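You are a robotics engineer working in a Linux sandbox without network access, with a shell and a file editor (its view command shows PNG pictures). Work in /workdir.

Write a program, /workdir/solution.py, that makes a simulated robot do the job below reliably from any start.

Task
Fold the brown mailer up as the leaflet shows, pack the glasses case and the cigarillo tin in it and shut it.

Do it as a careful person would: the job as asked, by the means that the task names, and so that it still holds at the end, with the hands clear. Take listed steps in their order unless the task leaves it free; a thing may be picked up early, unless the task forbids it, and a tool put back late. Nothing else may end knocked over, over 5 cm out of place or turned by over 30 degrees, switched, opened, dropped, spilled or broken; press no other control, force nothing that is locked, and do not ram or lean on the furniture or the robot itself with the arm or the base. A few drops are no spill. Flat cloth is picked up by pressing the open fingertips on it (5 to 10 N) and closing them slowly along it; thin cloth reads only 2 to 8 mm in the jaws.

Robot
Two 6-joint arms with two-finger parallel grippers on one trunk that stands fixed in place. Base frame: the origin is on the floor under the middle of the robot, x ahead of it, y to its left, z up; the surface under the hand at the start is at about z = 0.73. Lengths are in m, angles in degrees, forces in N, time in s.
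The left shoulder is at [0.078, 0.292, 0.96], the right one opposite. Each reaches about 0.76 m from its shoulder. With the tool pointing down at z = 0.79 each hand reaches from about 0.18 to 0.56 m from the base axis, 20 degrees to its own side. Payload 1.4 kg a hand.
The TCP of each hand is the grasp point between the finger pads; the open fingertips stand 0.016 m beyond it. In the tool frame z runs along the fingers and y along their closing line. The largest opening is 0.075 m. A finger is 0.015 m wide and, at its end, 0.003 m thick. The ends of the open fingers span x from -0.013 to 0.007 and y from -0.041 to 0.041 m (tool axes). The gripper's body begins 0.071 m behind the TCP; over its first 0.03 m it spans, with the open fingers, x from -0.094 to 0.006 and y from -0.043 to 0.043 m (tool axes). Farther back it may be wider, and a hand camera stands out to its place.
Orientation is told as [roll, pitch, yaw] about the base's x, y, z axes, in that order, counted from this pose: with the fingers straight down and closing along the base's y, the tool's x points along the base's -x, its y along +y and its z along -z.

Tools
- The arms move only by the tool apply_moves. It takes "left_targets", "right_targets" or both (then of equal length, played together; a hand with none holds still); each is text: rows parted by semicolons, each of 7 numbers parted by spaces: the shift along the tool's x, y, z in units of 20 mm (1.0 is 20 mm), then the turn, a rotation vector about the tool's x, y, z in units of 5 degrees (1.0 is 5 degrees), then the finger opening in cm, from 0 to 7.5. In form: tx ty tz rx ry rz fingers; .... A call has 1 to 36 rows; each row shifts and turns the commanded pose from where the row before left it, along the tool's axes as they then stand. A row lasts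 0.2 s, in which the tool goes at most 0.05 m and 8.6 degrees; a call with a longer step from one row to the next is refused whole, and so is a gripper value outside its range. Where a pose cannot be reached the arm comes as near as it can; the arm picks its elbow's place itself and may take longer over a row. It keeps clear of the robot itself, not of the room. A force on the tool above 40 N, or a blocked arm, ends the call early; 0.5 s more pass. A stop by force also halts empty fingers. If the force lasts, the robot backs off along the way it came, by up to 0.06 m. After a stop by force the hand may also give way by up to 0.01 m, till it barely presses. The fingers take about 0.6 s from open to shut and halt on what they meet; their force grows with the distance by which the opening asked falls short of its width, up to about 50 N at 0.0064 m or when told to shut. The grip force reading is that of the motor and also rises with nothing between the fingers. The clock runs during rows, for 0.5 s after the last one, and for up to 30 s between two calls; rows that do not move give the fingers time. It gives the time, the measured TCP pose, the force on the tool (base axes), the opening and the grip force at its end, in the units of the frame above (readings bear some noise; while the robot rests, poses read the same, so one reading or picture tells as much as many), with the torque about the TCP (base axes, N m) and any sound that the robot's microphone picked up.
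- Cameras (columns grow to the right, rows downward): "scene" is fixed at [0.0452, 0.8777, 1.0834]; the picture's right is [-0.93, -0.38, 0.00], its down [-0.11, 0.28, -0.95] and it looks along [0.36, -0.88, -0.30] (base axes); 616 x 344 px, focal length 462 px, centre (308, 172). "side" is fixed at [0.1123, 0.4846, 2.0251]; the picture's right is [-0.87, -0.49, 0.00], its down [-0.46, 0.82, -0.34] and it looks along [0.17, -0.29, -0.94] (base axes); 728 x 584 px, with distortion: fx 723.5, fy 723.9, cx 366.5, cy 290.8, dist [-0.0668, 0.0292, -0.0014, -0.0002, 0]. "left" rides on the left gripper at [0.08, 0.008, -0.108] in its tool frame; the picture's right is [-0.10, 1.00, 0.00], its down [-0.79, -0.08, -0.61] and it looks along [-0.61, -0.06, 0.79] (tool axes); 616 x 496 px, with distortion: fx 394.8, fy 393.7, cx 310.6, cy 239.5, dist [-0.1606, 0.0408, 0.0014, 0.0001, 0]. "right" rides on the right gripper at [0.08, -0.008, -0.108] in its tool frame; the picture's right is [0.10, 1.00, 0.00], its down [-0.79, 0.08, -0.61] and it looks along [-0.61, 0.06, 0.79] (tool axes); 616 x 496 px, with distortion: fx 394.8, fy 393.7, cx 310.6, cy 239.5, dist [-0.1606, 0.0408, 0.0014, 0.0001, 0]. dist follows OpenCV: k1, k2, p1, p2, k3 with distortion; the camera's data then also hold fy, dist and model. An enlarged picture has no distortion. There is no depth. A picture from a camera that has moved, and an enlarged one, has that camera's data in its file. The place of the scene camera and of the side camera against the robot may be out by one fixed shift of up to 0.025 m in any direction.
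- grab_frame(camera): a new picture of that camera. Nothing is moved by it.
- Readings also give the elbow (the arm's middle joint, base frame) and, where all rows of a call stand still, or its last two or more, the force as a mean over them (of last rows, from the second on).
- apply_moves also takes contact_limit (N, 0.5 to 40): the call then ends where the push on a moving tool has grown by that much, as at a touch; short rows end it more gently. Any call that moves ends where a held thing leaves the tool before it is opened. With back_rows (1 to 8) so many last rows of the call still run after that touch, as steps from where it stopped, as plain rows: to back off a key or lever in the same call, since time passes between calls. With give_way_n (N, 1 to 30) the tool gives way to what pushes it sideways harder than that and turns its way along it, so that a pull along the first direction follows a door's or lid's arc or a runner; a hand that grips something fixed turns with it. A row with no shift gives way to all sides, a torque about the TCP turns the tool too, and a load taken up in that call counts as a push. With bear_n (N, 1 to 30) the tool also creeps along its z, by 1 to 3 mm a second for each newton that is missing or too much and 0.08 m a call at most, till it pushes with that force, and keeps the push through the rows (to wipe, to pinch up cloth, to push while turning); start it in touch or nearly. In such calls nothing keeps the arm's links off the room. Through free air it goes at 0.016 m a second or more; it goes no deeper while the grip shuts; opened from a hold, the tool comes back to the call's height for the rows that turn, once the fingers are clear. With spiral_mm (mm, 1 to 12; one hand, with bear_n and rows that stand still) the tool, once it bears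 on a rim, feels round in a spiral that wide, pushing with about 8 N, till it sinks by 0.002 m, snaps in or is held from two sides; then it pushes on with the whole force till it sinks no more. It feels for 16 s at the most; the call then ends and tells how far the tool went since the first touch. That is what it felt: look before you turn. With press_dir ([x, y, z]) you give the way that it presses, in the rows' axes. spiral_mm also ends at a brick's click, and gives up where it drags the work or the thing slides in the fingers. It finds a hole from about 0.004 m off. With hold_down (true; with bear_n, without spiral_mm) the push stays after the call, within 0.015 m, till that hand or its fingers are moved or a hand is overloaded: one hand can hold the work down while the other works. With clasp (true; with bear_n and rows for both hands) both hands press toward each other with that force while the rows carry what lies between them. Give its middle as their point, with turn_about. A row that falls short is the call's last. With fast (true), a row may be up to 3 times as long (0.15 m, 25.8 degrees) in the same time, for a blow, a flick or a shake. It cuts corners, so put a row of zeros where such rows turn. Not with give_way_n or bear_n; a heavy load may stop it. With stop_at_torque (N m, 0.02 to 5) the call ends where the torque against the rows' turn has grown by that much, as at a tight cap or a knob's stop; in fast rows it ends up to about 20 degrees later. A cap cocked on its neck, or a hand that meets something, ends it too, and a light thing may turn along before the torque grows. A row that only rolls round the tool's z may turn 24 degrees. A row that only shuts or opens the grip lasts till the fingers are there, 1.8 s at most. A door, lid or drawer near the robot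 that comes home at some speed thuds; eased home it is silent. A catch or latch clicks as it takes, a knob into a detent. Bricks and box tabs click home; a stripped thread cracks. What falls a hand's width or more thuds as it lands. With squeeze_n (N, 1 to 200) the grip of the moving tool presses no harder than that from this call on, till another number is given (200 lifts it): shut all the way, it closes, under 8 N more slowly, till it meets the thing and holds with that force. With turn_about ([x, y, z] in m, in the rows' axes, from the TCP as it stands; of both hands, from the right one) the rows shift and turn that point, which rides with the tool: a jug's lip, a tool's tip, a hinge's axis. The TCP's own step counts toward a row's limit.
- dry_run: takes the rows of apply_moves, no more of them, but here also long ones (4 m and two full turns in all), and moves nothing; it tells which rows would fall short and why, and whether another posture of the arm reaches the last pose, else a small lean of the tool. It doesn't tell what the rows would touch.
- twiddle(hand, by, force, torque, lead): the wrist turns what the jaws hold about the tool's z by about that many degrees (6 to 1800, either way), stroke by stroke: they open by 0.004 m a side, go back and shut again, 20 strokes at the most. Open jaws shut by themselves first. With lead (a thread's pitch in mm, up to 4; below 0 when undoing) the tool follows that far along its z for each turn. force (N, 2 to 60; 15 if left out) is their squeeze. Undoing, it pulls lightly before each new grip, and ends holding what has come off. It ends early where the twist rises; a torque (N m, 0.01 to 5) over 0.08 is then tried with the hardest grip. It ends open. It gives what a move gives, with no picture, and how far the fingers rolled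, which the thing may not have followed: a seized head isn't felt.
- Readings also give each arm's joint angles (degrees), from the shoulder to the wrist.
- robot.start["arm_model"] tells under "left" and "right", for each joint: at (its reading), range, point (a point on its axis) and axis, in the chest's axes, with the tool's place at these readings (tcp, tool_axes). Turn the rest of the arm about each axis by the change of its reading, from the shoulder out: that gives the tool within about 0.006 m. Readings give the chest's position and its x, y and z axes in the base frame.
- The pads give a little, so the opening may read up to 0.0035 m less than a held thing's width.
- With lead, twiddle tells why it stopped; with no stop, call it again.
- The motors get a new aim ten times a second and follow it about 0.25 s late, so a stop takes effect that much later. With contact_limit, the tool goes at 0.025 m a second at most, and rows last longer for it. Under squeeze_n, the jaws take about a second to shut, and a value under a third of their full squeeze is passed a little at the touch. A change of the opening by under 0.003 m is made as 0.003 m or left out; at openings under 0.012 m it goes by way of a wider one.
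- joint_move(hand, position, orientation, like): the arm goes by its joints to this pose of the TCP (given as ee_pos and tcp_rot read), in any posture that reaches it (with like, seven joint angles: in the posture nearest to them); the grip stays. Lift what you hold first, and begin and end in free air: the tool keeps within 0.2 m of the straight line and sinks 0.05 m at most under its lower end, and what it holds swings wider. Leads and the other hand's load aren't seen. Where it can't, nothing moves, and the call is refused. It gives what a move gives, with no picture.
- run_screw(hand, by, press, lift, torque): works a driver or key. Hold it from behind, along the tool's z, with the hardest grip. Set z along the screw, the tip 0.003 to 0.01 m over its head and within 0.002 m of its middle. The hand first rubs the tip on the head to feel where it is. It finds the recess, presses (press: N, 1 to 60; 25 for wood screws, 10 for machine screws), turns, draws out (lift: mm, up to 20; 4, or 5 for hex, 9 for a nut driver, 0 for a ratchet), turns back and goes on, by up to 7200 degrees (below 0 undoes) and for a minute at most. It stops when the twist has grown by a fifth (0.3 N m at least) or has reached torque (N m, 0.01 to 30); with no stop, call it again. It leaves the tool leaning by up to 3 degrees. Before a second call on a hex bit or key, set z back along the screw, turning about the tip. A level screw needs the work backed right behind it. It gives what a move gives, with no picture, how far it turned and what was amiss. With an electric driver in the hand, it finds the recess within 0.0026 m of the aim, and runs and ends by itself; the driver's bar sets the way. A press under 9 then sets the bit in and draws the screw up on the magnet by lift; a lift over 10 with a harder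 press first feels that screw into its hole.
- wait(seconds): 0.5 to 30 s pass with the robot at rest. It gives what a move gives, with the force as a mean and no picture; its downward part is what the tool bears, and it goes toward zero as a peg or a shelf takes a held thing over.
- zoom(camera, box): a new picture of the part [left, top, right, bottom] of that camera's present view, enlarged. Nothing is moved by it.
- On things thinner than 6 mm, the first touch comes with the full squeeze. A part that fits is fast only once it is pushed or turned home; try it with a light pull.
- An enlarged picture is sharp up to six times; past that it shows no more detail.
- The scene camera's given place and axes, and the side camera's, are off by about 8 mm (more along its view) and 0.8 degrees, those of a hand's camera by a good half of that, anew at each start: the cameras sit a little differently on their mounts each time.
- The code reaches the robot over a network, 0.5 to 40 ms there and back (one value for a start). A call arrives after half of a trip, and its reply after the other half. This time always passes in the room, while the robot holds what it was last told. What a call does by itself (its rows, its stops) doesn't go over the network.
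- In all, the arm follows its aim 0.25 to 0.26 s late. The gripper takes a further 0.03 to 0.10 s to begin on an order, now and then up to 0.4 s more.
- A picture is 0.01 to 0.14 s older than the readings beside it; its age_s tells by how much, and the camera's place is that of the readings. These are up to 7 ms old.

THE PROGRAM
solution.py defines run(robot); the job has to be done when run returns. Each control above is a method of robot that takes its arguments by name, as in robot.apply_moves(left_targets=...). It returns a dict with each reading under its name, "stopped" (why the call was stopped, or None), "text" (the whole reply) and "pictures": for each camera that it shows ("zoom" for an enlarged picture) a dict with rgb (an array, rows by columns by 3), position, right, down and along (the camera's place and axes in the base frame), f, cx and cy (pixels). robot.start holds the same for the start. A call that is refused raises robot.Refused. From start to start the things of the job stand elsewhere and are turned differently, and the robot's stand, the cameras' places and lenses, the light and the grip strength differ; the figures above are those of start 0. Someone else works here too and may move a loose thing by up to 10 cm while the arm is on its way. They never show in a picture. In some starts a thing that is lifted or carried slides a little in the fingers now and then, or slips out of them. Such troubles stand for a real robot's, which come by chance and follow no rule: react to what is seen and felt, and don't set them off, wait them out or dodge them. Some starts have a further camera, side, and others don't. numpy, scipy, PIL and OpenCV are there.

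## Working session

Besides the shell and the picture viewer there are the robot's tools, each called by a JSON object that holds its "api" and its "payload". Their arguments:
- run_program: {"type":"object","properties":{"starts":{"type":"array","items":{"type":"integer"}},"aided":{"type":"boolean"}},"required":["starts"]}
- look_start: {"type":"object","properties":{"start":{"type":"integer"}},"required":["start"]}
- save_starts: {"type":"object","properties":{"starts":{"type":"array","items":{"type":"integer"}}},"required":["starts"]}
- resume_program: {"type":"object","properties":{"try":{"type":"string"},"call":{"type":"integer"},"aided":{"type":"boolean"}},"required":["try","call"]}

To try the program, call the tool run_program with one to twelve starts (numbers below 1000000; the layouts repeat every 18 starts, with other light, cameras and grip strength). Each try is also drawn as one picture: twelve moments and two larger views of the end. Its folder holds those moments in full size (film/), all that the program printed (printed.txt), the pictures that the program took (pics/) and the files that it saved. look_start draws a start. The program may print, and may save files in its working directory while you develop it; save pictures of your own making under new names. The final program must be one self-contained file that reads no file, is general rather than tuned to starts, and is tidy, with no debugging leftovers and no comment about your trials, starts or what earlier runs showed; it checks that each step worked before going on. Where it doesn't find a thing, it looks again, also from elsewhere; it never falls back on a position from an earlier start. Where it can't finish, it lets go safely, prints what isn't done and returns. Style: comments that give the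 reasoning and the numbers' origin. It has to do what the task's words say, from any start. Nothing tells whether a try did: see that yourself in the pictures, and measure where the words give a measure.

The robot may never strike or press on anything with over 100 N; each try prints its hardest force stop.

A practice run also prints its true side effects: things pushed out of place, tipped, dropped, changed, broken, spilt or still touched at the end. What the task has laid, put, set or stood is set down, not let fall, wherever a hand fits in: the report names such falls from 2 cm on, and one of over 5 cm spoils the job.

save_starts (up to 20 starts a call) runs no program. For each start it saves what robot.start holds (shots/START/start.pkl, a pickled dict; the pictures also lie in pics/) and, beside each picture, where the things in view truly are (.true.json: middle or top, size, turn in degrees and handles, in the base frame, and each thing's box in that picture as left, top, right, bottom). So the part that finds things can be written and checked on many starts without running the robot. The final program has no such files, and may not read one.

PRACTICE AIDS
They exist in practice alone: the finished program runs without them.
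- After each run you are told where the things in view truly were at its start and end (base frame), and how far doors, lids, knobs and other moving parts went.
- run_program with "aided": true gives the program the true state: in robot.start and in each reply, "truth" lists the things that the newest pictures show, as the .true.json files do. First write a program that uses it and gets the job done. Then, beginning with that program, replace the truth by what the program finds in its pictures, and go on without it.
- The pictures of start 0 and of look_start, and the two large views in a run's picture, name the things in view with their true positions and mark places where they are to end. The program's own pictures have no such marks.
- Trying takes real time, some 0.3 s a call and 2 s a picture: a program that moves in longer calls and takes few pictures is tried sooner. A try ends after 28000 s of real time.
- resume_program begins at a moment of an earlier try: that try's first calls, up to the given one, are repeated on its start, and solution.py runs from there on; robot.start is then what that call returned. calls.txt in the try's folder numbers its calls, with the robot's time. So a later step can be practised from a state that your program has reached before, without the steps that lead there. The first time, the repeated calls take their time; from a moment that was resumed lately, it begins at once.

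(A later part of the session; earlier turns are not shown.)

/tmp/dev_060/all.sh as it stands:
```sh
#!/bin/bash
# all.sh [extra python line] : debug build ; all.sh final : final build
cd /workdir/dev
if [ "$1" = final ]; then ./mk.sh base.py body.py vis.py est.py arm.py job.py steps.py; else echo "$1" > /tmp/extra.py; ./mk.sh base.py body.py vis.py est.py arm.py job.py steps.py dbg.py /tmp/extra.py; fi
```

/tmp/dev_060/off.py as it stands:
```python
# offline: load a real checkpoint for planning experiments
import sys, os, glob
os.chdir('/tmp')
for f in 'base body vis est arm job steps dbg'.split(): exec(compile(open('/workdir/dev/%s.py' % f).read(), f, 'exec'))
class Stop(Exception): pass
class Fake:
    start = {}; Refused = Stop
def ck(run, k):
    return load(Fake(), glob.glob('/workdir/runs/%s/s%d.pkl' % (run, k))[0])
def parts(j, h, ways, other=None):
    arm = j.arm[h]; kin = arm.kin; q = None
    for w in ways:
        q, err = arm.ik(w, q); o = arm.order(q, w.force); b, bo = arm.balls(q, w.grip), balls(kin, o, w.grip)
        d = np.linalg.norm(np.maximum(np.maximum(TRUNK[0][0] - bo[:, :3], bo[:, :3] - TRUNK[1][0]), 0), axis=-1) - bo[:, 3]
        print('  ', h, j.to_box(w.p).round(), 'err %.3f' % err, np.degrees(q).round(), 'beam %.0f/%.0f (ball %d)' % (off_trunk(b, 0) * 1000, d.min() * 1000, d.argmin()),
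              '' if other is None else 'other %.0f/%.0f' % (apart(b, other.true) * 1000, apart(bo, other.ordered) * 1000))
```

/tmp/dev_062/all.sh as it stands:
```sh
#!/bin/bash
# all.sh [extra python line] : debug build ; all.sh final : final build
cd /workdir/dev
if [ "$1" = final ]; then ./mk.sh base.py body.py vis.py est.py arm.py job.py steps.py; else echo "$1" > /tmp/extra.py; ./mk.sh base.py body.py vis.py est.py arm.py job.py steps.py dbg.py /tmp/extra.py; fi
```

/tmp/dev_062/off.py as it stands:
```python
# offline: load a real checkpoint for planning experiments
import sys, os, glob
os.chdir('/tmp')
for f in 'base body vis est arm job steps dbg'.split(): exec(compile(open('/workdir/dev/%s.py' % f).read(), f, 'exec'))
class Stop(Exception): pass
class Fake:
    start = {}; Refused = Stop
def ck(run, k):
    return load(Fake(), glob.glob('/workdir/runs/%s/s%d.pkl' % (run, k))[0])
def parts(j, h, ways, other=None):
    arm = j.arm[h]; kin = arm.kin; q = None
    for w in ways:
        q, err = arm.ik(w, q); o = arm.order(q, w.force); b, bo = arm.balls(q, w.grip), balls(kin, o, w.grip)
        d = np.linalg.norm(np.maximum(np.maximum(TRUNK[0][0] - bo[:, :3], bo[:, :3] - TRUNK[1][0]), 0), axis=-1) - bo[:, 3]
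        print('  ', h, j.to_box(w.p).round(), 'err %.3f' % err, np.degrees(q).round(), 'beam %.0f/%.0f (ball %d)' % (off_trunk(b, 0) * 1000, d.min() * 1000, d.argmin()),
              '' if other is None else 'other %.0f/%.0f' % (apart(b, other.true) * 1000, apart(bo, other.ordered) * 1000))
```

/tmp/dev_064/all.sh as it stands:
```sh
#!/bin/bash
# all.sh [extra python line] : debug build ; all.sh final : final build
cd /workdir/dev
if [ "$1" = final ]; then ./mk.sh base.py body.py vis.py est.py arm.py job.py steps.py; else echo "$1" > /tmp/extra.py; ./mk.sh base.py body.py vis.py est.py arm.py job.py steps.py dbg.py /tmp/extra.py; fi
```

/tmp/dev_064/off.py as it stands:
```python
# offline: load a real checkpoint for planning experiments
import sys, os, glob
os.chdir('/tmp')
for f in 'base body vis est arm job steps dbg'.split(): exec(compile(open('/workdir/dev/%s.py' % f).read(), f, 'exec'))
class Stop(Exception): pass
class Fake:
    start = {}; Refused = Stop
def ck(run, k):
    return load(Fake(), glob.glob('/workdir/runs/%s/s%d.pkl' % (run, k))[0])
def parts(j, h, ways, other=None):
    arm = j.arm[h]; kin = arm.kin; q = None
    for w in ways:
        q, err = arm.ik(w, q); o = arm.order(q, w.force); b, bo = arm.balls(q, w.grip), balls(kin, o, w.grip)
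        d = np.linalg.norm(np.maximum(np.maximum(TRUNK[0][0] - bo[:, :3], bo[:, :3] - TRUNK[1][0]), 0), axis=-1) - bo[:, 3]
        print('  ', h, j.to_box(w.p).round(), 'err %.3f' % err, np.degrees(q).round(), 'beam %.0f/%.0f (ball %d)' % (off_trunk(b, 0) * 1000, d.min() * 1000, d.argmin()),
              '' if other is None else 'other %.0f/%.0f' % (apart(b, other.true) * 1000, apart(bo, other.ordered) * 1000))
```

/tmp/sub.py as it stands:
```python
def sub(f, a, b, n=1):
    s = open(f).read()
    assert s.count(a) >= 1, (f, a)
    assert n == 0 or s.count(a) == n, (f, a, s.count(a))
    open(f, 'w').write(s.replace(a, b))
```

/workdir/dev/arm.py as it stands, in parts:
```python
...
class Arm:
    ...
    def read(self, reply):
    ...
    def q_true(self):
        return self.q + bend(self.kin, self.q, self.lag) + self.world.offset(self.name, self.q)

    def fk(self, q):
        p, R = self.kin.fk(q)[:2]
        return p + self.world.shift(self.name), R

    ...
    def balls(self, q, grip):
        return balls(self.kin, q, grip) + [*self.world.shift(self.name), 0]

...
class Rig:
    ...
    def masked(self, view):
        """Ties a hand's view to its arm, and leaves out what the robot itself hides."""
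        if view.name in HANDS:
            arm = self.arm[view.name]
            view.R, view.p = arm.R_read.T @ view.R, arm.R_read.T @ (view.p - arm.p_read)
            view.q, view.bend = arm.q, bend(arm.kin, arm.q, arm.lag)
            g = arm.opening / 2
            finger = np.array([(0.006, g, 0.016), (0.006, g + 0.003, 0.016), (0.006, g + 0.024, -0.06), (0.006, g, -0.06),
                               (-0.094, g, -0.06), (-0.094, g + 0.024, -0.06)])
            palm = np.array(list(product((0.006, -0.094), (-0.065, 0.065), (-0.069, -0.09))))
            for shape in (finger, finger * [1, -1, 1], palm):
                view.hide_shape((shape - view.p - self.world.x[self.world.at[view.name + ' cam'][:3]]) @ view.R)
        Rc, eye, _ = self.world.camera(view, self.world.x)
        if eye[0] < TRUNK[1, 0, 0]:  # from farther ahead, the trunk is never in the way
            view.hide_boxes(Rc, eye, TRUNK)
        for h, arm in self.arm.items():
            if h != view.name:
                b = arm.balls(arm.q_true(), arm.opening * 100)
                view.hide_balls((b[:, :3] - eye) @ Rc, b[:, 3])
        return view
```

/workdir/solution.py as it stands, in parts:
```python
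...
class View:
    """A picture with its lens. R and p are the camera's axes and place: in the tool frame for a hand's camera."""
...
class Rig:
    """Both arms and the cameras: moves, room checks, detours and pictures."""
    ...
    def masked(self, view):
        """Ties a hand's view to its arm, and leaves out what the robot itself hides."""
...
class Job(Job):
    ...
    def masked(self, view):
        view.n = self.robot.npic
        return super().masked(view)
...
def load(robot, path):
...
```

```bash
cd /workdir/dev; cat > /tmp/e6.py <<'E'
exec(open('/tmp/sub.py').read())
sub('arm.py', """                b = arm.balls(arm.q_true(), arm.opening * 100)
""", """                upper_arm = [(*p, 0.04) for p in np.linspace(*arm.kin.fk(arm.q)[2][1:3], 6)]
                b = np.vstack([arm.balls(arm.q_true(), arm.opening * 100), upper_arm])
""")
E
python3 /tmp/e6.py; cat loc.py | tail -40; cat dbg.py | head -60
```

```text
Loc.changes = _ch
def keep(j, name): pickle.dump(j, open('/tmp/%s.pkl' % name, 'wb'))
def back(name):
    j = pickle.load(open('/tmp/%s.pkl' % name, 'rb')); j.robot.frames = []; [vars(a).setdefault('load', None) for a in j.arm.values()]; return j
def attempt(f):
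    try: f()
    except Halt as e: print('HALT', e)
def why(j, h, ways, other=None):
    kin = j.arm[h].kin; q = kin.guess(ways[0].p)
    for w in ways:
        q, err = kin.ik(w.p, w.R, q); b = balls(kin, q, w.grip)
        print('  ', h, j.to_box(w.p), 'err %.3f' % err, np.degrees(q).round(), 'beam %.3f' % off_trunk(b, 0), 'card %.3f' % j.world.off_card(b), '' if other is None else 'other %.3f' % apart(b, other))
import mujoco
def contacts(j, pat):
    s = j.robot; f = np.zeros(6); out = []
    for i, c in enumerate(s.d.contact):
        n = s.gname[c.geom1] + '/' + s.gname[c.geom2]
        if pat in n:
            mujoco.mj_contactForce(s.m, s.d, i, f)
            if f[0] > 0.02: out.append('%s at %s n%s N%.1f T%.1f' % (n, j.to_box(c.pos), (c.frame[:3] @ j.world.frame()[0] * 10).round(), f[0], np.hypot(f[1], f[2])))
    return '; '.join(out)
def trace(j, fn, t0=0, t1=1e9):
    s = j.robot
    def adv(T, aim=None):
        Sim.advance(s, T, aim)
        if t0 <= s.d.time <= t1: print('   %.1f' % s.d.time, fn())
    s.advance = adv
def fvec(j, pat):
    s = j.robot; f = np.zeros(6); out = []
    for i, c in enumerate(s.d.contact):
        n = s.gname[c.geom1] + '/' + s.gname[c.geom2]
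        if pat in n:
            mujoco.mj_contactForce(s.m, s.d, i, f)
            if f[0] > 0.02: out.append('%s %s F%s' % (n, j.to_box(c.pos).round(), -(f[:3] @ c.frame.reshape(3, 3)) @ j.world.frame()[0]))
    return '; '.join(out)
def force(j, **A):
    s = j.robot
    for n, a in A.items():
        i = HINGES.index(n); s.d.qpos[s.hq[i]] = s.m.qpos_spring[s.hq[i]] = np.radians(a); s.peak[i] = max(s.peak[i], a / 0.56 + 10 * (a > 5))
    s.advance(0.5); j.look()


import pickle, sys, time, traceback
np.set_printoptions(precision=1, suppress=True, linewidth=200)
SHORT = {'front wall': 'front', 'back wall': 'back', 'lid': 'lid'}
for _s, _n in LETTER.items():
    SHORT.update({_s + ' front ear': 'fear' + _n, _s + ' back ear': 'bear' + _n, _s + ' outer wall': 'outer' + _n, _s + ' wall top': 'top' + _n, _s + ' inner wall': 'inner' + _n, _s + ' lid wing': 'wing' + _n})
def truth(r):
    return {t['name'].replace('brown mailer', '').strip() or 'box': t for t in r.get('truth') or []}
def tangles(T):
    return {SHORT.get(n, 'flap' if 'flap' in n else n): t['now'] for n, t in T.items() if 'now' in t}
class Counted:
    npic = 0
    def __init__(self, robot, n=0): self._r, self.n, self.start, self.Refused, self.last, self.pics, self.T = robot, n, robot.start, robot.Refused, robot.start, {}, truth(robot.start)
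    def __getattr__(self, k):
        def f(**kw):
            r = getattr(self._r, k)(**kw); self.n += 1
            if 'time_s' in r: self.last = r
            self.npic += len(r.get('pictures') or ())
            self.T = {**self.T, **truth(r)}
            if RAW and 'time_s' in r: log('   RAW', k, r['text'][:700].replace('\n', ' / ') if RAW > 1 else '', r.get('right_ee_pos'), r.get('right_joint angles'))
            if r.get('stopped'): log('   STOP', r['stopped'][:150])
            if 'click' in r.get('text', '') or 'thud' in r.get('text', ''): log('   SOUND', re.findall(r'click|thud', r['text']))
            return r
        return f
def log(*a, show=False):
    s = ' '.join(map(str, a)); open('log.txt', 'a').write(s + '\n')
    if show: print(s)
FIX = True
RAW = 0
SPLIT = {}
class Job(Job):
    def __init__(self, robot):
        super().__init__(Counted(robot)); self.shown = {}; self.k = 0
    def changes(self):
        T = self.robot.T; new = {n: a for n, a in tangles(T).items() if abs(a - self.shown.get(n, 0)) > 0.9}; self.shown.update(new); b = T.get('box')
        s = ' '.join('%s=%.0f' % x for x in new.items())
        for n in ['box'] + list(GOODS):
            if n in T:
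                t = '%s %.0f %.0f%s %.0f t%.0f' % (n[-4:], *np.array(T[n]['centre'][:2]) * 1000, '' if n == 'box' else ' %.0f' % (T[n]['centre'][2] * 1000), T[n].get('yaw', 0) + 90, T[n].get('tilt', 0))
                if self.shown.get('_' + n) != t: s += ' ' + t; self.shown['_' + n] = t
        return s
    def where(self):
        f = sys._getframe(2)
        while f.f_code.co_name in ('work', 'push_over') and f.f_back: f = f.f_back
        return '%5.1f #%d %s:%d' % (self.robot.last['time_s'], self.robot.n, f.f_code.co_name, f.f_lineno)
    def move(self, ways, *a, **k):
        f = sys._getframe(1)
        while f.f_code.co_name in ('work', 'push_over'): f = f.f_back
        n, c = max(map(len, ways.values())), SPLIT.get(f.f_code.co_name)
        if c and n > 8:
            for i in range(0, n, c): self.move({h: w[i:i + c] or w[-1:] for h, w in ways.items()}, *a, **{**k, 'rest': k.get('rest', 0) * (i + c >= n)})
            return
        try: super().move(ways, *a, **k)
        finally:
            out = []
            for h in ways:
                arm = self.arm[h]; p, R = arm.true(); Rb = self.world.frame()[0]
                out.append('%s %s e%s g%.0f F%s' % (h[0], self.to_box(p + R @ TIP).round().astype(int), ((p + R @ TIP - arm.aim.p - arm.aim.R @ TIP) @ Rb * 1000).round().astype(int), arm.opening * 1000, (np.array(self.robot.last[h + '_ft_force']) @ Rb).round().astype(int)))
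            if RAW: log('   CMD', self.arm['right'].cmd.p * 1000, np.degrees(self.arm['right'].q), np.degrees(self.arm['right'].lag))
```

```bash
cd /workdir/dev; sed -n 1,197p steps.py
```

```text
# ---------------------------------------------------------------- the steps

# How a side wall stands after a failed roll (sprung back, down but not clicked, or not raised at all, with its hook bent more
# or less), and the lid once the hand has left it.
WALL_STATES = {h: [{'outer' + n: a, 'top' + n: b, 'inner' + n: c} for a, b, c in ((52, 52, 62), (90, 70, 110), (20, 70, 5), (35, 45, 5))]
               for h, n in LETTER.items()}
LID_STATES = [{'lid': 91, 'flap': 88}, {'lid': 55, 'flap': 57}]


class Job(Bench):
    """A crease keeps about 0.56 of the angle to which it was bent and held, so 90 degrees take some 155."""

    def edge_lift(self, P, R):
        """Way points that lift a flat panel by friction, one open finger's pad pressed against its cut edge: near, bite, lift, off."""
        c, e, L = P.hinge, P.e, P.length
        need = MOMENT * P.width / L
        # Friction (0.5) must carry the lift with some to spare. A side panel gets less, or its other creases would buckle.
        press, full, top = (min(1 + 3.7 * need, 14), 25, 50) if len(P.names) == 1 else (5, 0, 70)
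        press *= 1 + 0.1 * min(self.slips, 2)

        def at(r, z, force=(0, 0, 0)):
            return self.way(c + e * r + UP * z, R, 7.5, force, np.sign(R[:, 1] @ e))

        lift = []
        for deg in range(5, top + 1, 5):
            r, t = rise(e, deg)
            lift.append(at(L * r @ e, L * r[2], t * need * min(1, deg / 20) - r * press * min(1, 1 - (deg - full) / 150)))
        bite = [at(L + 7, 0, -3 * UP), at(L, 0, -4.5 * e - 1.5 * UP), at(L, 0, -press * e)]
        return [at(L + 7, 30), at(L + 7, 8)], bite, lift, [at(L * r @ e + 10, L * r[2] + 2), at(L + 9, L * 0.6)]

    def raise_edge(self, h, P, R):
        """Leaves the panel standing some 17 degrees high, enough to get a finger behind it."""
        near = self.edge_lift(P, R)[0]
        self.travel(h, near[0])
        self.move({h: near[1:]}, 0.012)
        self.look()
        near, bite, lift, off = self.edge_lift(P, R)
        self.move({h: near[1:]})
        self.settle(h)
        self.move({h: bite[:1]}, 0.004)
        high = np.clip(self.arm[h].short()[2], -0.002, 0.005)  # the fingertip has felt where the table is
        bite, lift = [[w._replace(p=w.p + UP * high) for w in ways] for ways in (bite, lift)]
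        self.move({h: bite[1:2]}, 0.003)
        if self.arm[h].short() @ self.world.frame()[0] @ P.e < -0.015:
            raise Halt('the finger has missed the edge')
        self.work(h, bite[2:] + lift, 0.005)
        self.work(h, off, 0.01)
        self.look(3, **{P.names[0]: 18})
        if self.angle(*P.names) < 8:
            self.slips += 1
            raise Halt('the panel did not come up')
        self.slips, holder = 0, self.arm[OTHER[h]]
        if np.linalg.norm(holder.short()[:2]) > 0.012:  # jolted out of place, it would be in the panel's way
            self.move({OTHER[h]: [slack(holder.aim), slack(holder.aim, 0.012), slack(holder.aim), holder.aim]}, 0.01)

    def push(self, hinge, e, length, deg, need, R, grip, drop=12, press=2.2):
        """The outer finger's pad against the back of a panel that stands at deg, overlapping its edge by drop mm.

        While the panel is low, the finger also presses toward the crease so as not to slip off."""
        r, t = rise(e, deg)
        across = np.cross(e, UP)
        down = unit(R[:, 2] - across * (R[:, 2] @ across))
        tip = r * length + down * min(drop, length * r[2] - 4) if down @ t < 0 else r * (length - drop)
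        force = need * (t - r * np.interp(deg, (20, 45, 90), (press, 0.6 * press, 0)))
        return self.way(hinge + UP * 1.5 + tip - t * 1.5, R, grip, force, np.sign(R[:, 1] @ e))

    def push_over(self, h, P, R, ways, step, rest):
        """Gets behind the panel, raising it first if it lies flat, and pushes it along ways(), which starts from its angle."""
        lies_flat = self.angle(*P.names) < 10
        if lies_flat:
            self.raise_edge(h, P, R)
        path = ways()
        first = self.nudged(path[0], P.e * 10)
        if lies_flat:
            self.move({h: [self.arm[h].aim._replace(grip=first.grip)]})  # wide open, the jaws would come too near the trunk
            self.move({h: [slack(first, 0.02)]}, 0.015)
        else:
            self.travel(h, slack(first, 0.02))
        self.move({h: [first]}, 0.007)  # slowly: this ends 4 mm above the table
        self.work(h, path, step, rest)
        return path

    def crease_flat(self, h, panel, attitude, options, top, spots, enough=0.015, **also):
        """Folds a panel of the flat blank over to top degrees. An option is (place, lean along the crease, tilt, opening)."""
        name = panel(options[0]).names[0]

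        def over(o, start):
            P = panel(o)
            need = MOMENT * P.width / (P.length - 8)
            # The front wall's flat ears land on the side panels at the end and have to bend too.
            last, press = (2.6, 1.6) if name == 'front' else (1, 2)
            return [self.push(P.hinge, P.e, P.length, deg, need * np.interp(deg, (start, start + 18, 130, 150), (0.3, 1, 1, last)),
                              attitude(o, o[2]), o[3], press=press) for deg in np.linspace(start, top, 24)]

        def plan(o):
            near, bite, lift, _ = self.edge_lift(panel(o), attitude(o, 7))
            return [near[1], bite[2], lift[-1]] + few(over(o, 20))

        o = self.pair(h, options, plan, spots, [n for n in ('bearL', 'bearR') if n != name], enough, **{name: top})
        self.push_over(h, panel(o), attitude(o, 7), lambda: over(o, self.angle(name)), 0.007, 20 if name == 'front' else 12)
        back = [slack(w) for w in over(o, 0.6 * top - 15)[::-4]]
        self.work(h, back + [slack(back[-1], 0.04)], 0.015)
        self.look(3, **{name: 86}, **also)
        if self.angle(name) > 100:  # it has caught on the holding hand
            self.lift_off(OTHER[h], 0.09)
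            self.look(3, 10, **{name: 86})

    def back_ear(self, h):
        s = SIDE[h]
        self.crease_flat(h, lambda o: Flap(['bear' + LETTER[h]], np.array([o[0], s * 95, 0]), s * V, 54.3, 62),
                         lambda o, tilt: lean(0, o[1], -s * tilt), list(product([88], (0, 12, 24, 36), (10, 25, 40), [3])),
                         150, [(30, -s * 20), (30, -s * 50), (10, -s * 50)])

    def front_wall(self, h):
        """The hand pushes as nearly in line with the holding one as room allows, or it would turn the blank."""
        s = SIDE[h]
        self.crease_flat(h, lambda o: Flap(['front'], np.array([-59, s * o[0], 0]), -U, 68, 190),
                         lambda o, tilt: turn(V, -tilt) @ lean(s * 90, 0, -s * o[1]),
                         [(v, roll, 7, 5) for v in (26, 33, 40, 48, 58) for roll in (24, 30)],
                         157, [(28, 0)], 0.005, fearL=-16, fearR=-16)

    def on_panel(self, name, uv, along, edge, grip, force=(0, 0, 0), tip=None, **folds):
        """The jaws astride a panel, folded as given: fingertips at uv, fingers along and straight edge facing these ways of the blank."""
        R, t = self.panel(name, **folds)
        z = unit(along)
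        x = unit(edge - z * (z @ edge))
        return self.way(R @ [*uv, 0] + t, R @ np.column_stack([x, np.cross(z, x), z]), grip, force, tip=tip)

    def front_ear(self, h):
        """Grips the ear of the standing front wall and turns it in.

        An option is (slant, how far the hand is turned at first, further slant that it takes on to reach the end)."""
        s, name = SIDE[h], 'fear' + LETTER[h]

        def at(o, deg, grip=0, wall=91, lag=0):  # a little inward: any pull outward would undo the front wall's crease
            slant = o[0] + np.interp(deg - lag - ear, (7, 45), (0, o[2]))
            return self.on_panel(name, (-99, s * 132), turn(UP, s * slant) @ U, -s * V, grip, **{'front': wall, name: deg})

        def astride(o, deg, wall, spare=0, push=0):
            """The hand is turned to o[1] already; its nearer pad lies spare mm from the end of the ear, which stands at deg."""
            w, behind = at(o, o[1], 0, wall, o[1] - deg), np.radians(o[1] - deg)
            pad = 54 * np.sin(behind) + 1.5 + spare  # from where the jaws will shut
            grip = min(7.5, 4 + (o[1] - ear) * 0.07, pad / 5 if push else 7.5)
            off = w.R[:, 1] * np.sign(w.R[:, 1] @ (at(o, o[1] - 10, 0, wall, o[1] - 10 - deg).p - w.p))
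            shift = w.R[:, 0] * max(0, 48 - 54 * np.cos(behind)) + off * (pad - grip * 5) - UP * 10
            return Way(w.p + shift / 1000, w.R, grip, np.r_[-off * push, np.cross(w.R @ TIP, -off * push) * 0.5])

        def open_round(o):
            return astride(o, ear, self.angle('front'), np.interp(o[1] - ear, (0, 35), (18, 7)))

        def drawn(o):
            return [astride(o, deg, 91, 0, 2.5) for deg in np.arange(o[1] - 26, ear - 4, -7)[::-1]]

        ear = self.angle(name)
        options = [(slant, ear + ahead, more) for more in (0, 7, 13) for ahead in (0, 20, 35, 50, 62, 72) for slant in (0, -15, 15)]
        o = self.pair(h, options, lambda o: [open_round(o)] + drawn(o)[::-3] + [at(o, deg) for deg in (max(o[1], 20), 90, 120, 153)],
                      [(30, -s * 20), (30, -s * 50), (10, -s * 50)], **{name: 153})
        self.travel(h, slack(open_round(o), 0.05))
        self.look()
        ear = self.angle(name)
        ways = [open_round(o)] + drawn(o)
        self.move({h: ways[:1]})
        self.move({h: ways[1:] + [at(o, o[1], ways[-1].grip), at(o, o[1])]}, 0.01, rest=2, squeeze_n=20)
        self.gripped(h, 0.003, 0.015)  # the ear may still lie slantwise in the jaws
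        self.move({h: [at(o, deg) for deg in np.arange(153, o[1], -8)[::-1]]}, deg=8.3, rest=12)
        self.move({h: [at(o, deg) for deg in range(140, 89, -10)] + [at(o, 90, 2)]}, rest=1)
        self.lift_off(h, 0.05)
        self.look(3, **{name: 85})

    def inner_hinge(self, h, u, outer, hook):
        """Where the inner wall turns, with the hook's bend shared alike by the two creases of the top strip."""
        e = SIDE[h] * V
        return U * u + e * 98.2 + rise(e, outer)[0] * 68.1 + rise(e, outer + hook / 2)[0] * 6.7

    def side_up(self, h, outer, hook):
        """Creases a side: the outer wall up to one angle, then the hook (top strip and inner wall) over to the other."""
        s, n = SIDE[h], LETTER[h]
        P = Flap(['top' + n, 'inner' + n], np.array([-5, s * 170, 0]), s * V, 68.3, 112)

        def path(o):
            now = self.angle('outer' + n), max(self.angle(*P.names), 18)
            keys = [now, (5, 45), (0.3 * outer, 55), (0.55 * outer, 55), (0.83 * outer, 55), (outer, 65), (outer, 90), (outer, hook)]
            return [self.push(self.inner_hinge(h, -5, A, K), s * V, 65.3, A + K, 1.8, lean(0, o[0], -s * o[1]),
                              np.interp(A + K, (20, 60), (4.5, 3)), 15, 1.5) for A, K in via(np.maximum(keys, now), 29)]

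        def plan(o):
            near, bite, lift, _ = self.edge_lift(P, lean(0, o[0], -s * 7))
            return [near[1], bite[2], lift[-1]] + few(path(o))

        o = self.pair(h, list(product((0, 12, 24, 36), (15, 30))), plan, [(10, -s * 30), (10, -s * 55), (-12, -s * 20), (-12, -s * 45)])
        ways = self.push_over(h, P, lean(0, o[0], -s * 7), lambda: path(o), 0.01, 8)
        self.work(h, [slack(w, 0.003) for w in ways[:12:-3]] + [slack(ways[13], 0.05)], 0.015)
        self.world.expect(3, **{'inner' + n: 8})
        self.look(3, **{'outer' + n: 0.54 * outer, 'top' + n: 0.43 * hook})
```

```bash
cd /workdir/dev; ./all.sh 'FIX=False'; python3 -c "import ast;ast.parse(open('/workdir/solution.py').read())"; wc /workdir/solution.py; cp -r /workdir/dev /tmp/dev_067; cat > /tmp/l5.py <<'E'
exec(open('/workdir/dev/off.py').read())
j=ck('066_start98',12)
import json
d='/workdir/runs/066_start98/pics/'; n=sorted(glob.glob(d+'*zoom*.png') or glob.glob(d+'*scene*.png'))[-1]
pic=json.load(open(n[:-3]+'json')); pic['rgb']=cv2.imread(n)[...,::-1]
t=time.time(); v=Rig.masked(j,View('scene',pic)); print(n,v.hidden.mean(),time.time()-t)
n=sorted(glob.glob(d+'*left*.png'))[-1]
pic=json.load(open(n[:-3]+'json')); pic['rgb']=cv2.imread(n)[...,::-1]
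t=time.time(); v=Rig.masked(j,View('left',pic)); print(n,v.hidden.mean(),time.time()-t)
E
python3 /tmp/l5.py
```

```text
  2223  16568 121617 /workdir/solution.py
/workdir/runs/066_start98/pics/575_zoom.png 0.6897274237390516 0.020434856414794922
/workdir/runs/066_start98/pics/573_left.png 0.37356645370758274 0.015476226806640625
```

{"api": "run_program", "payload": {"starts": [110,111,113,115,116,117,118,119,124,125,126,127], "aided": true}}

```text
start 110: the program ran to its end; ended at 742 s after 467 calls; force stops 0; side effects: none; picture: runs/067_start110/film.png
truly, at the start (base frame, m): brown mailer middle [0.346, 0.14, 0.731], turned -106.0 degrees; glasses case middle [0.405, -0.208, 0.748], turned -117.0 degrees; brown mailer inside top [0.35, 0.138, 0.733], turned -106.0 degrees; cigarillo tin middle [0.483, -0.248, 0.747], turned -117.0 degrees; brown mailer left outer wall middle [0.383, 0.267, 0.731], turned to -0.0 degrees (shut 90.0, open 0.0); brown mailer left back ear middle [0.468, 0.231, 0.731], turned to 0.0 degrees (shut 90.0, open 0.0); brown mailer back wall middle [0.435, 0.114, 0.731], turned to -0.0 degrees (shut 90.0, open 0.0); brown mailer left wall top middle [0.393, 0.303, 0.731], turned to 0.0 degrees (shut 90.0, open 0.0); brown mailer left front ear middle [0.291, 0.281, 0.731], turned to -0.0 degrees (shut 90.0, open 0.0); brown mailer front wall middle [0.257, 0.165, 0.731], turned to 0.0 degrees (shut 90.0, open 0.0); brown mailer left inner wall middle [0.403, 0.338, 0.731], turned to 0.0 degrees (shut 90.0, open 0.0); brown mailer left lid wing middle [0.554, 0.196, 0.731], turned to 0.0 degrees (shut 90.0, open 0.0); brown mailer lid middle [0.523, 0.088, 0.731], turned to -0.0 degrees (shut 90.0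, open 0.0); brown mailer right outer wall middle [0.309, 0.012, 0.731], turned to -0.0 degrees (shut 90.0, open 0.0); brown mailer right back ear middle [0.4, -0.002, 0.731], turned to 0.0 degrees (shut 90.0, open 0.0); brown mailer right front ear middle [0.224, 0.048, 0.731], turned to -0.0 degrees (shut 90.0, open 0.0)
truly, at the end (base frame, m): brown mailer middle [0.375, 0.175, 0.731], turned -88.0 degrees; glasses case middle [0.382, 0.18, 0.743], turned -87.0 degrees; brown mailer inside top [0.379, 0.175, 0.733], turned -88.0 degrees; cigarillo tin middle [0.378, 0.179, 0.763], turned -88.0 degrees; brown mailer left wall top middle [0.372, 0.27, 0.8], turned to 87.9 degrees (shut 90.0, open 0.0); brown mailer left front ear middle [0.34, 0.269, 0.764], turned to 89.5 degrees (shut 90.0, open 0.0); brown mailer left outer wall middle [0.372, 0.273, 0.766], turned to 89.6 degrees (shut 90.0, open 0.0); brown mailer left inner wall middle [0.373, 0.266, 0.766], turned to 91.5 degrees (shut 90.0, open 0.0); brown mailer left lid wing middle [0.374, 0.258, 0.772], turned to 98.2 degrees (shut 90.0, open 0.0); brown mailer left back ear middle [0.405, 0.271, 0.764], turned to 89.5 degrees (shut 90.0, open 0.0); grey parts board middle [0.443, -0.228, 0.734], turned -117.0 degrees; brown mailer lid middle [0.376, 0.175, 0.797], turned to 91.5 degrees (shut 90.0, open 0.0); brown mailer front wall middle [0.316, 0.173, 0.765], turned to 89.4 degrees (shut 90.0, open 0.0); brown mailer tuck flap middle [0.319, 0.173, 0.764], turned to 88.1 degrees (shut 90.0, open 0.0); brown mailer back wall middle [0.434, 0.177, 0.766], turned to 90.8 degrees (shut 90.0, open 0.0); brown mailer right wall top middle [0.378, 0.08, 0.8], turned to 89.9 degrees (shut 90.0, open 0.0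)
truly, parts that move: brown mailer left outer wall turns from 90 (shut) to 0 (open) degrees: -0 at the start, -0 to 90.2 on the way, 89.6 at the end; brown mailer left back ear turns from 90 (shut) to 0 (open) degrees: 0 at the start, 0 to 154.9 on the way, 89.5 at the end; brown mailer back wall turns from 90 (shut) to 0 (open) degrees: -0 at the start, -0 to 90.8 on the way, 90.8 at the end; brown mailer left wall top turns from 90 (shut) to 0 (open) degrees: 0 at the start, 0 to 91.2 on the way, 87.9 at the end; brown mailer left front ear turns from 90 (shut) to 0 (open) degrees: -0 at the start, -20.3 to 152.7 on the way, 89.5 at the end; brown mailer front wall turns from 90 (shut) to 0 (open) degrees: 0 at the start, 0 to 145.8 on the way, 89.4 at the end; brown mailer left inner wall turns from 90 (shut) to 0 (open) degrees: 0 at the start, -1.3 to 110.7 on the way, 91.5 at the end; brown mailer left lid wing turns from 90 (shut) to 0 (open) degrees: 0 at the start, 0 to 172 on the way, 98.2 at the end
END 742 s

start 111: the program ran to its end; ended at 795 s after 501 calls; force stops 1, the hardest at 40 N; side effects: none; picture: runs/067_start111/film.png
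truly, at the start (base frame, m): brown mailer middle [0.435, 0.188, 0.731], turned -98.0 degrees; glasses case middle [0.507, -0.205, 0.748], turned 166.0 degrees; brown mailer inside top [0.439, 0.188, 0.733], turned -98.0 degrees; cigarillo tin middle [0.485, -0.29, 0.747], turned 166.0 degrees; brown mailer left inner wall middle [0.465, 0.393, 0.731], turned to 0.0 degrees (shut 90.0, open 0.0); brown mailer left front ear middle [0.362, 0.322, 0.731], turned to -0.0 degrees (shut 90.0, open 0.0); brown mailer left wall top middle [0.46, 0.356, 0.731], turned to 0.0 degrees (shut 90.0, open 0.0); brown mailer left outer wall middle [0.454, 0.319, 0.731], turned to -0.0 degrees (shut 90.0, open 0.0); brown mailer left back ear middle [0.543, 0.295, 0.731], turned to 0.0 degrees (shut 90.0, open 0.0); grey parts board middle [0.496, -0.247, 0.734], turned 166.0 degrees; brown mailer front wall middle [0.343, 0.202, 0.731], turned to 0.0 degrees (shut 90.0, open 0.0)
truly, at the end (base frame, m): brown mailer middle [0.391, 0.167, 0.731], turned -85.0 degrees; glasses case middle [0.397, 0.176, 0.743], turned -83.0 degrees; brown mailer inside top [0.395, 0.167, 0.733], turned -85.0 degrees; cigarillo tin middle [0.397, 0.17, 0.763], turned -85.0 degrees; brown mailer left wall top middle [0.384, 0.262, 0.8], turned to 80.7 degrees (shut 90.0, open 0.0); brown mailer left front ear middle [0.351, 0.259, 0.764], turned to 89.5 degrees (shut 90.0, open 0.0); brown mailer left outer wall middle [0.383, 0.265, 0.766], turned to 89.7 degrees (shut 90.0, open 0.0); brown mailer left inner wall middle [0.384, 0.258, 0.767], turned to 98.6 degrees (shut 90.0, open 0.0); brown mailer left lid wing middle [0.386, 0.25, 0.772], turned to 97.6 degrees (shut 90.0, open 0.0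); brown mailer left back ear middle [0.416, 0.264, 0.764], turned to 89.5 degrees (shut 90.0, open 0.0); grey parts board middle [0.496, -0.247, 0.734], turned 166.0 degrees; brown mailer lid middle [0.392, 0.167, 0.797], turned to 91.4 degrees (shut 90.0, open 0.0); brown mailer front wall middle [0.332, 0.162, 0.765], turned to 89.4 degrees (shut 90.0, open 0.0); brown mailer tuck flap middle [0.335, 0.162, 0.764], turned to 88.2 degrees (shut 90.0, open 0.0); brown mailer back wall middle [0.45, 0.171, 0.766], turned to 90.8 degrees (shut 90.0, open 0.0); brown mailer right wall top middle [0.399, 0.072, 0.8], turned to 83.7 degrees (shut 90.0, open 0.0)
truly, parts that move: brown mailer left inner wall turns from 90 (shut) to 0 (open) degrees: 0 at the start, 0 to 106.5 on the way, 98.6 at the end; brown mailer left front ear turns from 90 (shut) to 0 (open) degrees: -0 at the start, -20.5 to 152.4 on the way, 89.5 at the end; brown mailer left wall top turns from 90 (shut) to 0 (open) degrees: 0 at the start, 0 to 98.3 on the way, 80.7 at the end; brown mailer left outer wall turns from 90 (shut) to 0 (open) degrees: -0 at the start, -0 to 89.9 on the way, 89.7 at the end; brown mailer left back ear turns from 90 (shut) to 0 (open) degrees: 0 at the start, 0 to 158.3 on the way, 89.5 at the end; brown mailer front wall turns from 90 (shut) to 0 (open) degrees: 0 at the start, 0 to 145.9 on the way, 89.4 at the end; brown mailer right inner wall turns from 90 (shut) to 0 (open) degrees: 0 at the start, -0.7 to 110.4 on the way, 95.6 at the end; brown mailer right wall top turns from 90 (shut) to 0 (open) degrees: 0 at the start, 0 to 95.7 on the way, 83.7 at the end
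390.7 #254 TROUBLE stopped in row 4 (right hand): the force on the tool passed its limit at 40 N (the reading
END 795 s

start 113: the program ran to its end; ended at 754 s after 486 calls; force stops 0; side effects: none; picture: runs/067_start113/film.png
truly, at the start (base frame, m): brown mailer middle [0.439, 0.089, 0.731], turned -53.0 degrees; glasses case middle [0.565, -0.232, 0.748], turned 145.0 degrees; brown mailer inside top [0.442, 0.091, 0.733], turned -53.0 degrees; cigarillo tin middle [0.514, -0.304, 0.747], turned 145.0 degrees; brown mailer left inner wall middle [0.315, 0.254, 0.731], turned to -0.0 degrees (shut 90.0, open 0.0); brown mailer left lid wing middle [0.519, 0.289, 0.731], turned to 0.0 degrees (shut 90.0, open 0.0); brown mailer left back ear middle [0.439, 0.241, 0.731], turned to 0.0 degrees (shut 90.0, open 0.0); brown mailer left wall top middle [0.337, 0.224, 0.731], turned to -0.0 degrees (shut 90.0, open 0.0); brown mailer left outer wall middle [0.359, 0.195, 0.731], turned to -0.0 degrees (shut 90.0, open 0.0); yellow napkin middle [0.637, 0.742, 0.753], its own corners [[0.624, 0.752, 0.737], [0.673, 0.677, 0.735], [0.642, 0.706, 0.776], [0.65, 0.794, 0.735]], 15% lying open; brown mailer left front ear middle [0.293, 0.131, 0.731], turned to -0.0 degrees (shut 90.0, open 0.0); brown mailer lid middle [0.587, 0.199, 0.731], turned to -0.0 degrees (shut 90.0, open 0.0); white linen tub middle [0.65, 0.745, 0.745], turned -90.0 degrees; grey parts board middle [0.54, -0.267, 0.734], turned 145.0 degrees; brown mailer back wall middle [0.514, 0.145, 0.731], turned to -0.0 degrees (shut 90.0, open 0.0); brown mailer tuck flap middle [0.657, 0.252, 0.731], turned to -0.0 degrees (shut 90.0, open 0.0)
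truly, at the end (base frame, m): brown mailer middle [0.379, 0.167, 0.731], turned -86.0 degrees; glasses case middle [0.385, 0.167, 0.743], turned -86.0 degrees; brown mailer inside top [0.383, 0.167, 0.733], turned -86.0 degrees; cigarillo tin middle [0.383, 0.164, 0.763], turned -85.0 degrees; brown mailer left wall top middle [0.372, 0.262, 0.8], turned to 87.6 degrees (shut 90.0, open 0.0); brown mailer left front ear middle [0.339, 0.259, 0.764], turned to 89.5 degrees (shut 90.0, open 0.0); brown mailer left outer wall middle [0.372, 0.265, 0.766], turned to 89.6 degrees (shut 90.0, open 0.0); brown mailer left inner wall middle [0.372, 0.258, 0.766], turned to 91.8 degrees (shut 90.0, open 0.0); brown mailer left lid wing middle [0.374, 0.25, 0.772], turned to 97.7 degrees (shut 90.0, open 0.0); brown mailer left back ear middle [0.404, 0.264, 0.764], turned to 89.5 degrees (shut 90.0, open 0.0); brown mailer lid middle [0.38, 0.167, 0.797], turned to 91.5 degrees (shut 90.0, open 0.0); brown mailer front wall middle [0.32, 0.163, 0.765], turned to 89.4 degrees (shut 90.0, open 0.0); brown mailer tuck flap middle [0.323, 0.163, 0.764], turned to 88.2 degrees (shut 90.0, open 0.0); grey parts board middle [0.54, -0.267, 0.734], turned 145.0 degrees; brown mailer back wall middle [0.437, 0.171, 0.766], turned to 90.8 degrees (shut 90.0, open 0.0); brown mailer right wall top middle [0.386, 0.072, 0.8], turned to 89.0 degrees (shut 90.0, open 0.0)
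truly, parts that move: brown mailer left inner wall turns from 90 (shut) to 0 (open) degrees: -0 at the start, -0 to 106.6 on the way, 91.8 at the end; brown mailer left lid wing turns from 90 (shut) to 0 (open) degrees: 0 at the start, 0 to 172 on the way, 97.7 at the end; brown mailer left back ear turns from 90 (shut) to 0 (open) degrees: 0 at the start, 0 to 154.3 on the way, 89.5 at the end; brown mailer left wall top turns from 90 (shut) to 0 (open) degrees: -0 at the start, -0 to 98.5 on the way, 87.6 at the end; brown mailer left outer wall turns from 90 (shut) to 0 (open) degrees: -0 at the start, -0 to 90 on the way, 89.6 at the end; brown mailer left front ear turns from 90 (shut) to 0 (open) degrees: -0 at the start, -20 to 152.7 on the way, 89.5 at the end; brown mailer lid turns from 90 (shut) to 0 (open) degrees: -0 at the start, -1.1 to 91.5 on the way, 91.5 at the end; brown mailer back wall turns from 90 (shut) to 0 (open) degrees: -0 at the start, -0.7 to 90.8 on the way, 90.8 at the end
END 754 s

start 115: the program ran to its end; ended at 809 s after 504 calls; force stops 0; side effects: none; picture: runs/067_start115/film.png
truly, at the start (base frame, m): brown mailer middle [0.35, 0.141, 0.731], turned -114.0 degrees; glasses case middle [0.42, -0.219, 0.748], turned -93.0 degrees; brown mailer inside top [0.354, 0.139, 0.733], turned -114.0 degrees; cigarillo tin middle [0.508, -0.224, 0.747], turned -93.0 degrees; brown mailer front wall middle [0.266, 0.179, 0.731], turned to 0.0 degrees (shut 90.0, open 0.0); brown mailer left outer wall middle [0.405, 0.262, 0.731], turned to -0.0 degrees (shut 90.0, open 0.0); brown mailer left front ear middle [0.317, 0.289, 0.731], turned to -0.0 degrees (shut 90.0, open 0.0); brown mailer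 back wall middle [0.435, 0.103, 0.731], turned to -0.0 degrees (shut 90.0, open 0.0); brown mailer left wall top middle [0.42, 0.296, 0.731], turned to 0.0 degrees (shut 90.0, open 0.0); brown mailer left back ear middle [0.484, 0.214, 0.731], turned to 0.0 degrees (shut 90.0, open 0.0); brown mailer left inner wall middle [0.435, 0.329, 0.731], turned to 0.0 degrees (shut 90.0, open 0.0); brown mailer right outer wall middle [0.296, 0.02, 0.731], turned to -0.0 degrees (shut 90.0, open 0.0); brown mailer right front ear middle [0.217, 0.068, 0.731], turned to -0.0 degrees (shut 90.0, open 0.0); brown mailer right back ear middle [0.384, -0.007, 0.731], turned to 0.0 degrees (shut 90.0, open 0.0); brown mailer lid middle [0.518, 0.065, 0.731], turned to -0.0 degrees (shut 90.0, open 0.0); brown mailer right wall top middle [0.28, -0.014, 0.731], turned to 0.0 degrees (shut 90.0, open 0.0)
truly, at the end (base frame, m): brown mailer middle [0.369, 0.168, 0.731], turned -91.0 degrees; glasses case middle [0.379, 0.166, 0.743], turned -90.0 degrees; brown mailer inside top [0.373, 0.168, 0.733], turned -91.0 degrees; cigarillo tin middle [0.38, 0.162, 0.763], turned -90.0 degrees; brown mailer left wall top middle [0.371, 0.263, 0.8], turned to 82.5 degrees (shut 90.0, open 0.0); brown mailer left front ear middle [0.338, 0.263, 0.764], turned to 89.5 degrees (shut 90.0, open 0.0); brown mailer left outer wall middle [0.371, 0.266, 0.766], turned to 89.6 degrees (shut 90.0, open 0.0); brown mailer left inner wall middle [0.371, 0.259, 0.767], turned to 96.8 degrees (shut 90.0, open 0.0); brown mailer left lid wing middle [0.372, 0.251, 0.772], turned to 97.7 degrees (shut 90.0, open 0.0); brown mailer left back ear middle [0.403, 0.262, 0.764], turned to 89.5 degrees (shut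 90.0, open 0.0); grey parts board middle [0.464, -0.221, 0.734], turned -93.0 degrees; brown mailer lid middle [0.37, 0.168, 0.797], turned to 91.4 degrees (shut 90.0, open 0.0); brown mailer front wall middle [0.31, 0.168, 0.765], turned to 89.4 degrees (shut 90.0, open 0.0); brown mailer tuck flap middle [0.313, 0.168, 0.764], turned to 88.2 degrees (shut 90.0, open 0.0); brown mailer back wall middle [0.428, 0.167, 0.766], turned to 90.9 degrees (shut 90.0, open 0.0); brown mailer right wall top middle [0.368, 0.072, 0.8], turned to 89.5 degrees (shut 90.0, open 0.0)
truly, parts that move: brown mailer front wall turns from 90 (shut) to 0 (open) degrees: 0 at the start, 0 to 147.3 on the way, 89.4 at the end; brown mailer left outer wall turns from 90 (shut) to 0 (open) degrees: -0 at the start, -0 to 90 on the way, 89.6 at the end; brown mailer left front ear turns from 90 (shut) to 0 (open) degrees: -0 at the start, -24.3 to 152.5 on the way, 89.5 at the end; brown mailer back wall turns from 90 (shut) to 0 (open) degrees: -0 at the start, -0 to 91 on the way, 90.9 at the end; brown mailer left wall top turns from 90 (shut) to 0 (open) degrees: 0 at the start, 0 to 98.3 on the way, 82.5 at the end; brown mailer left back ear turns from 90 (shut) to 0 (open) degrees: 0 at the start, 0 to 157.8 on the way, 89.5 at the end; brown mailer left inner wall turns from 90 (shut) to 0 (open) degrees: 0 at the start, 0 to 110.1 on the way, 96.8 at the end; brown mailer right outer wall turns from 90 (shut) to 0 (open) degrees: -0 at the start, -0 to 90.4 on the way, 89.6 at the end
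END 809 s

start 116: the program ran to its end; ended at 868 s after 532 calls; force stops 1, the hardest at 40 N; side effects: none; picture: runs/067_start116/film.png
truly, at the start (base frame, m): brown mailer middle [0.428, 0.015, 0.731], turned -116.0 degrees; glasses case middle [0.537, -0.331, 0.748], turned 76.0 degrees; brown mailer inside top [0.431, 0.013, 0.733], turned -116.0 degrees; cigarillo tin middle [0.452, -0.31, 0.747], turned 76.0 degrees; brown mailer left front ear middle [0.399, 0.164, 0.731], turned to -0.0 degrees (shut 90.0, open 0.0); brown mailer left inner wall middle [0.518, 0.2, 0.731], turned to 0.0 degrees (shut 90.0, open 0.0); brown mailer left wall top middle [0.502, 0.167, 0.731], turned to 0.0 degrees (shut 90.0, open 0.0); brown mailer left outer wall middle [0.486, 0.134, 0.731], turned to -0.0 degrees (shut 90.0, open 0.0); yellow napkin middle [0.587, 0.742, 0.753], its own corners [[0.574, 0.752, 0.737], [0.623, 0.677, 0.735], [0.592, 0.706, 0.776], [0.6, 0.794, 0.735]], 15% lying open; grey parts board middle [0.496, -0.321, 0.734], turned 76.0 degrees; white linen tub middle [0.6, 0.745, 0.745], turned -90.0 degrees; brown mailer right inner wall middle [0.337, -0.171, 0.731], turned to 0.0 degrees (shut 90.0, open 0.0); brown mailer front wall middle [0.344, 0.055, 0.731], turned to 0.0 degrees (shut 90.0, open 0.0)
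truly, at the end (base frame, m): brown mailer middle [0.38, 0.167, 0.731], turned -89.0 degrees; glasses case middle [0.386, 0.17, 0.743], turned 92.0 degrees; brown mailer inside top [0.384, 0.167, 0.733], turned -89.0 degrees; cigarillo tin middle [0.38, 0.167, 0.763], turned 92.0 degrees; brown mailer left wall top middle [0.378, 0.262, 0.8], turned to 89.5 degrees (shut 90.0, open 0.0); brown mailer left front ear middle [0.345, 0.261, 0.764], turned to 89.5 degrees (shut 90.0, open 0.0); brown mailer left outer wall middle [0.378, 0.265, 0.766], turned to 89.6 degrees (shut 90.0, open 0.0); brown mailer left inner wall middle [0.378, 0.258, 0.766], turned to 89.9 degrees (shut 90.0, open 0.0); brown mailer left lid wing middle [0.38, 0.25, 0.772], turned to 97.7 degrees (shut 90.0, open 0.0); brown mailer left back ear middle [0.41, 0.263, 0.764], turned to 89.5 degrees (shut 90.0, open 0.0); grey parts board middle [0.496, -0.321, 0.734], turned 76.0 degrees; brown mailer lid middle [0.381, 0.167, 0.797], turned to 91.5 degrees (shut 90.0, open 0.0); brown mailer front wall middle [0.321, 0.165, 0.765], turned to 89.4 degrees (shut 90.0, open 0.0); brown mailer tuck flap middle [0.324, 0.166, 0.764], turned to 88.1 degrees (shut 90.0, open 0.0); brown mailer back wall middle [0.439, 0.168, 0.766], turned to 90.8 degrees (shut 90.0, open 0.0); brown mailer right wall top middle [0.382, 0.072, 0.8], turned to 88.8 degrees (shut 90.0, open 0.0)
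truly, parts that move: brown mailer left front ear turns from 90 (shut) to 0 (open) degrees: -0 at the start, -23.7 to 152.5 on the way, 89.5 at the end; brown mailer left inner wall turns from 90 (shut) to 0 (open) degrees: 0 at the start, 0 to 105.6 on the way, 89.9 at the end; brown mailer left wall top turns from 90 (shut) to 0 (open) degrees: 0 at the start, 0 to 92.3 on the way, 89.5 at the end; brown mailer left outer wall turns from 90 (shut) to 0 (open) degrees: -0 at the start, -0 to 90 on the way, 89.6 at the end; brown mailer right inner wall turns from 90 (shut) to 0 (open) degrees: 0 at the start, -0.8 to 109.8 on the way, 90.6 at the end; brown mailer front wall turns from 90 (shut) to 0 (open) degrees: 0 at the start, 0 to 147.2 on the way, 89.4 at the end; brown mailer right wall top turns from 90 (shut) to 0 (open) degrees: 0 at the start, 0 to 98.9 on the way, 88.8 at the end; brown mailer right outer wall turns from 90 (shut) to 0 (open) degrees: -0 at the start, -0.1 to 90.4 on the way, 89.6 at the end
440.3 #276 TROUBLE stopped in row 5 (right hand): the force on the tool passed its limit at 40 N (the reading
END 868 s

start 117: the program ran to its end; ended at 730 s after 474 calls; force stops 0; side effects: none; picture: runs/067_start117/film.png
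truly, at the start (base frame, m): brown mailer middle [0.404, 0.283, 0.731], turned -102.0 degrees; glasses case middle [0.397, -0.123, 0.748], turned -107.0 degrees; brown mailer inside top [0.408, 0.282, 0.733], turned -102.0 degrees; cigarillo tin middle [0.481, -0.149, 0.747], turned -107.0 degrees; brown mailer right front ear middle [0.289, 0.184, 0.731], turned to -0.0 degrees (shut 90.0, open 0.0); brown mailer right outer wall middle [0.376, 0.153, 0.731], turned to -0.0 degrees (shut 90.0, open 0.0); brown mailer right wall top middle [0.368, 0.117, 0.731], turned to 0.0 degrees (shut 90.0, open 0.0); brown mailer front wall middle [0.313, 0.302, 0.731], turned to 0.0 degrees (shut 90.0, open 0.0); brown mailer right inner wall middle [0.36, 0.081, 0.731], turned to 0.0 degrees (shut 90.0, open 0.0); brown mailer right back ear middle [0.468, 0.145, 0.731], turned to 0.0 degrees (shut 90.0, open 0.0); brown mailer back wall middle [0.495, 0.263, 0.731], turned to -0.0 degrees (shut 90.0, open 0.0); brown mailer left front ear middle [0.34, 0.421, 0.731], turned to -0.0 degrees (shut 90.0, open 0.0); grey parts board middle [0.438, -0.135, 0.734], turned -107.0 degrees; brown mailer left outer wall middle [0.432, 0.412, 0.731], turned to -0.0 degrees (shut 90.0, open 0.0); brown mailer right lid wing middle [0.561, 0.134, 0.731], turned to 0.0 degrees (shut 90.0, open 0.0); brown mailer left wall top middle [0.44, 0.449, 0.731], turned to 0.0 degrees (shut 90.0, open 0.0)
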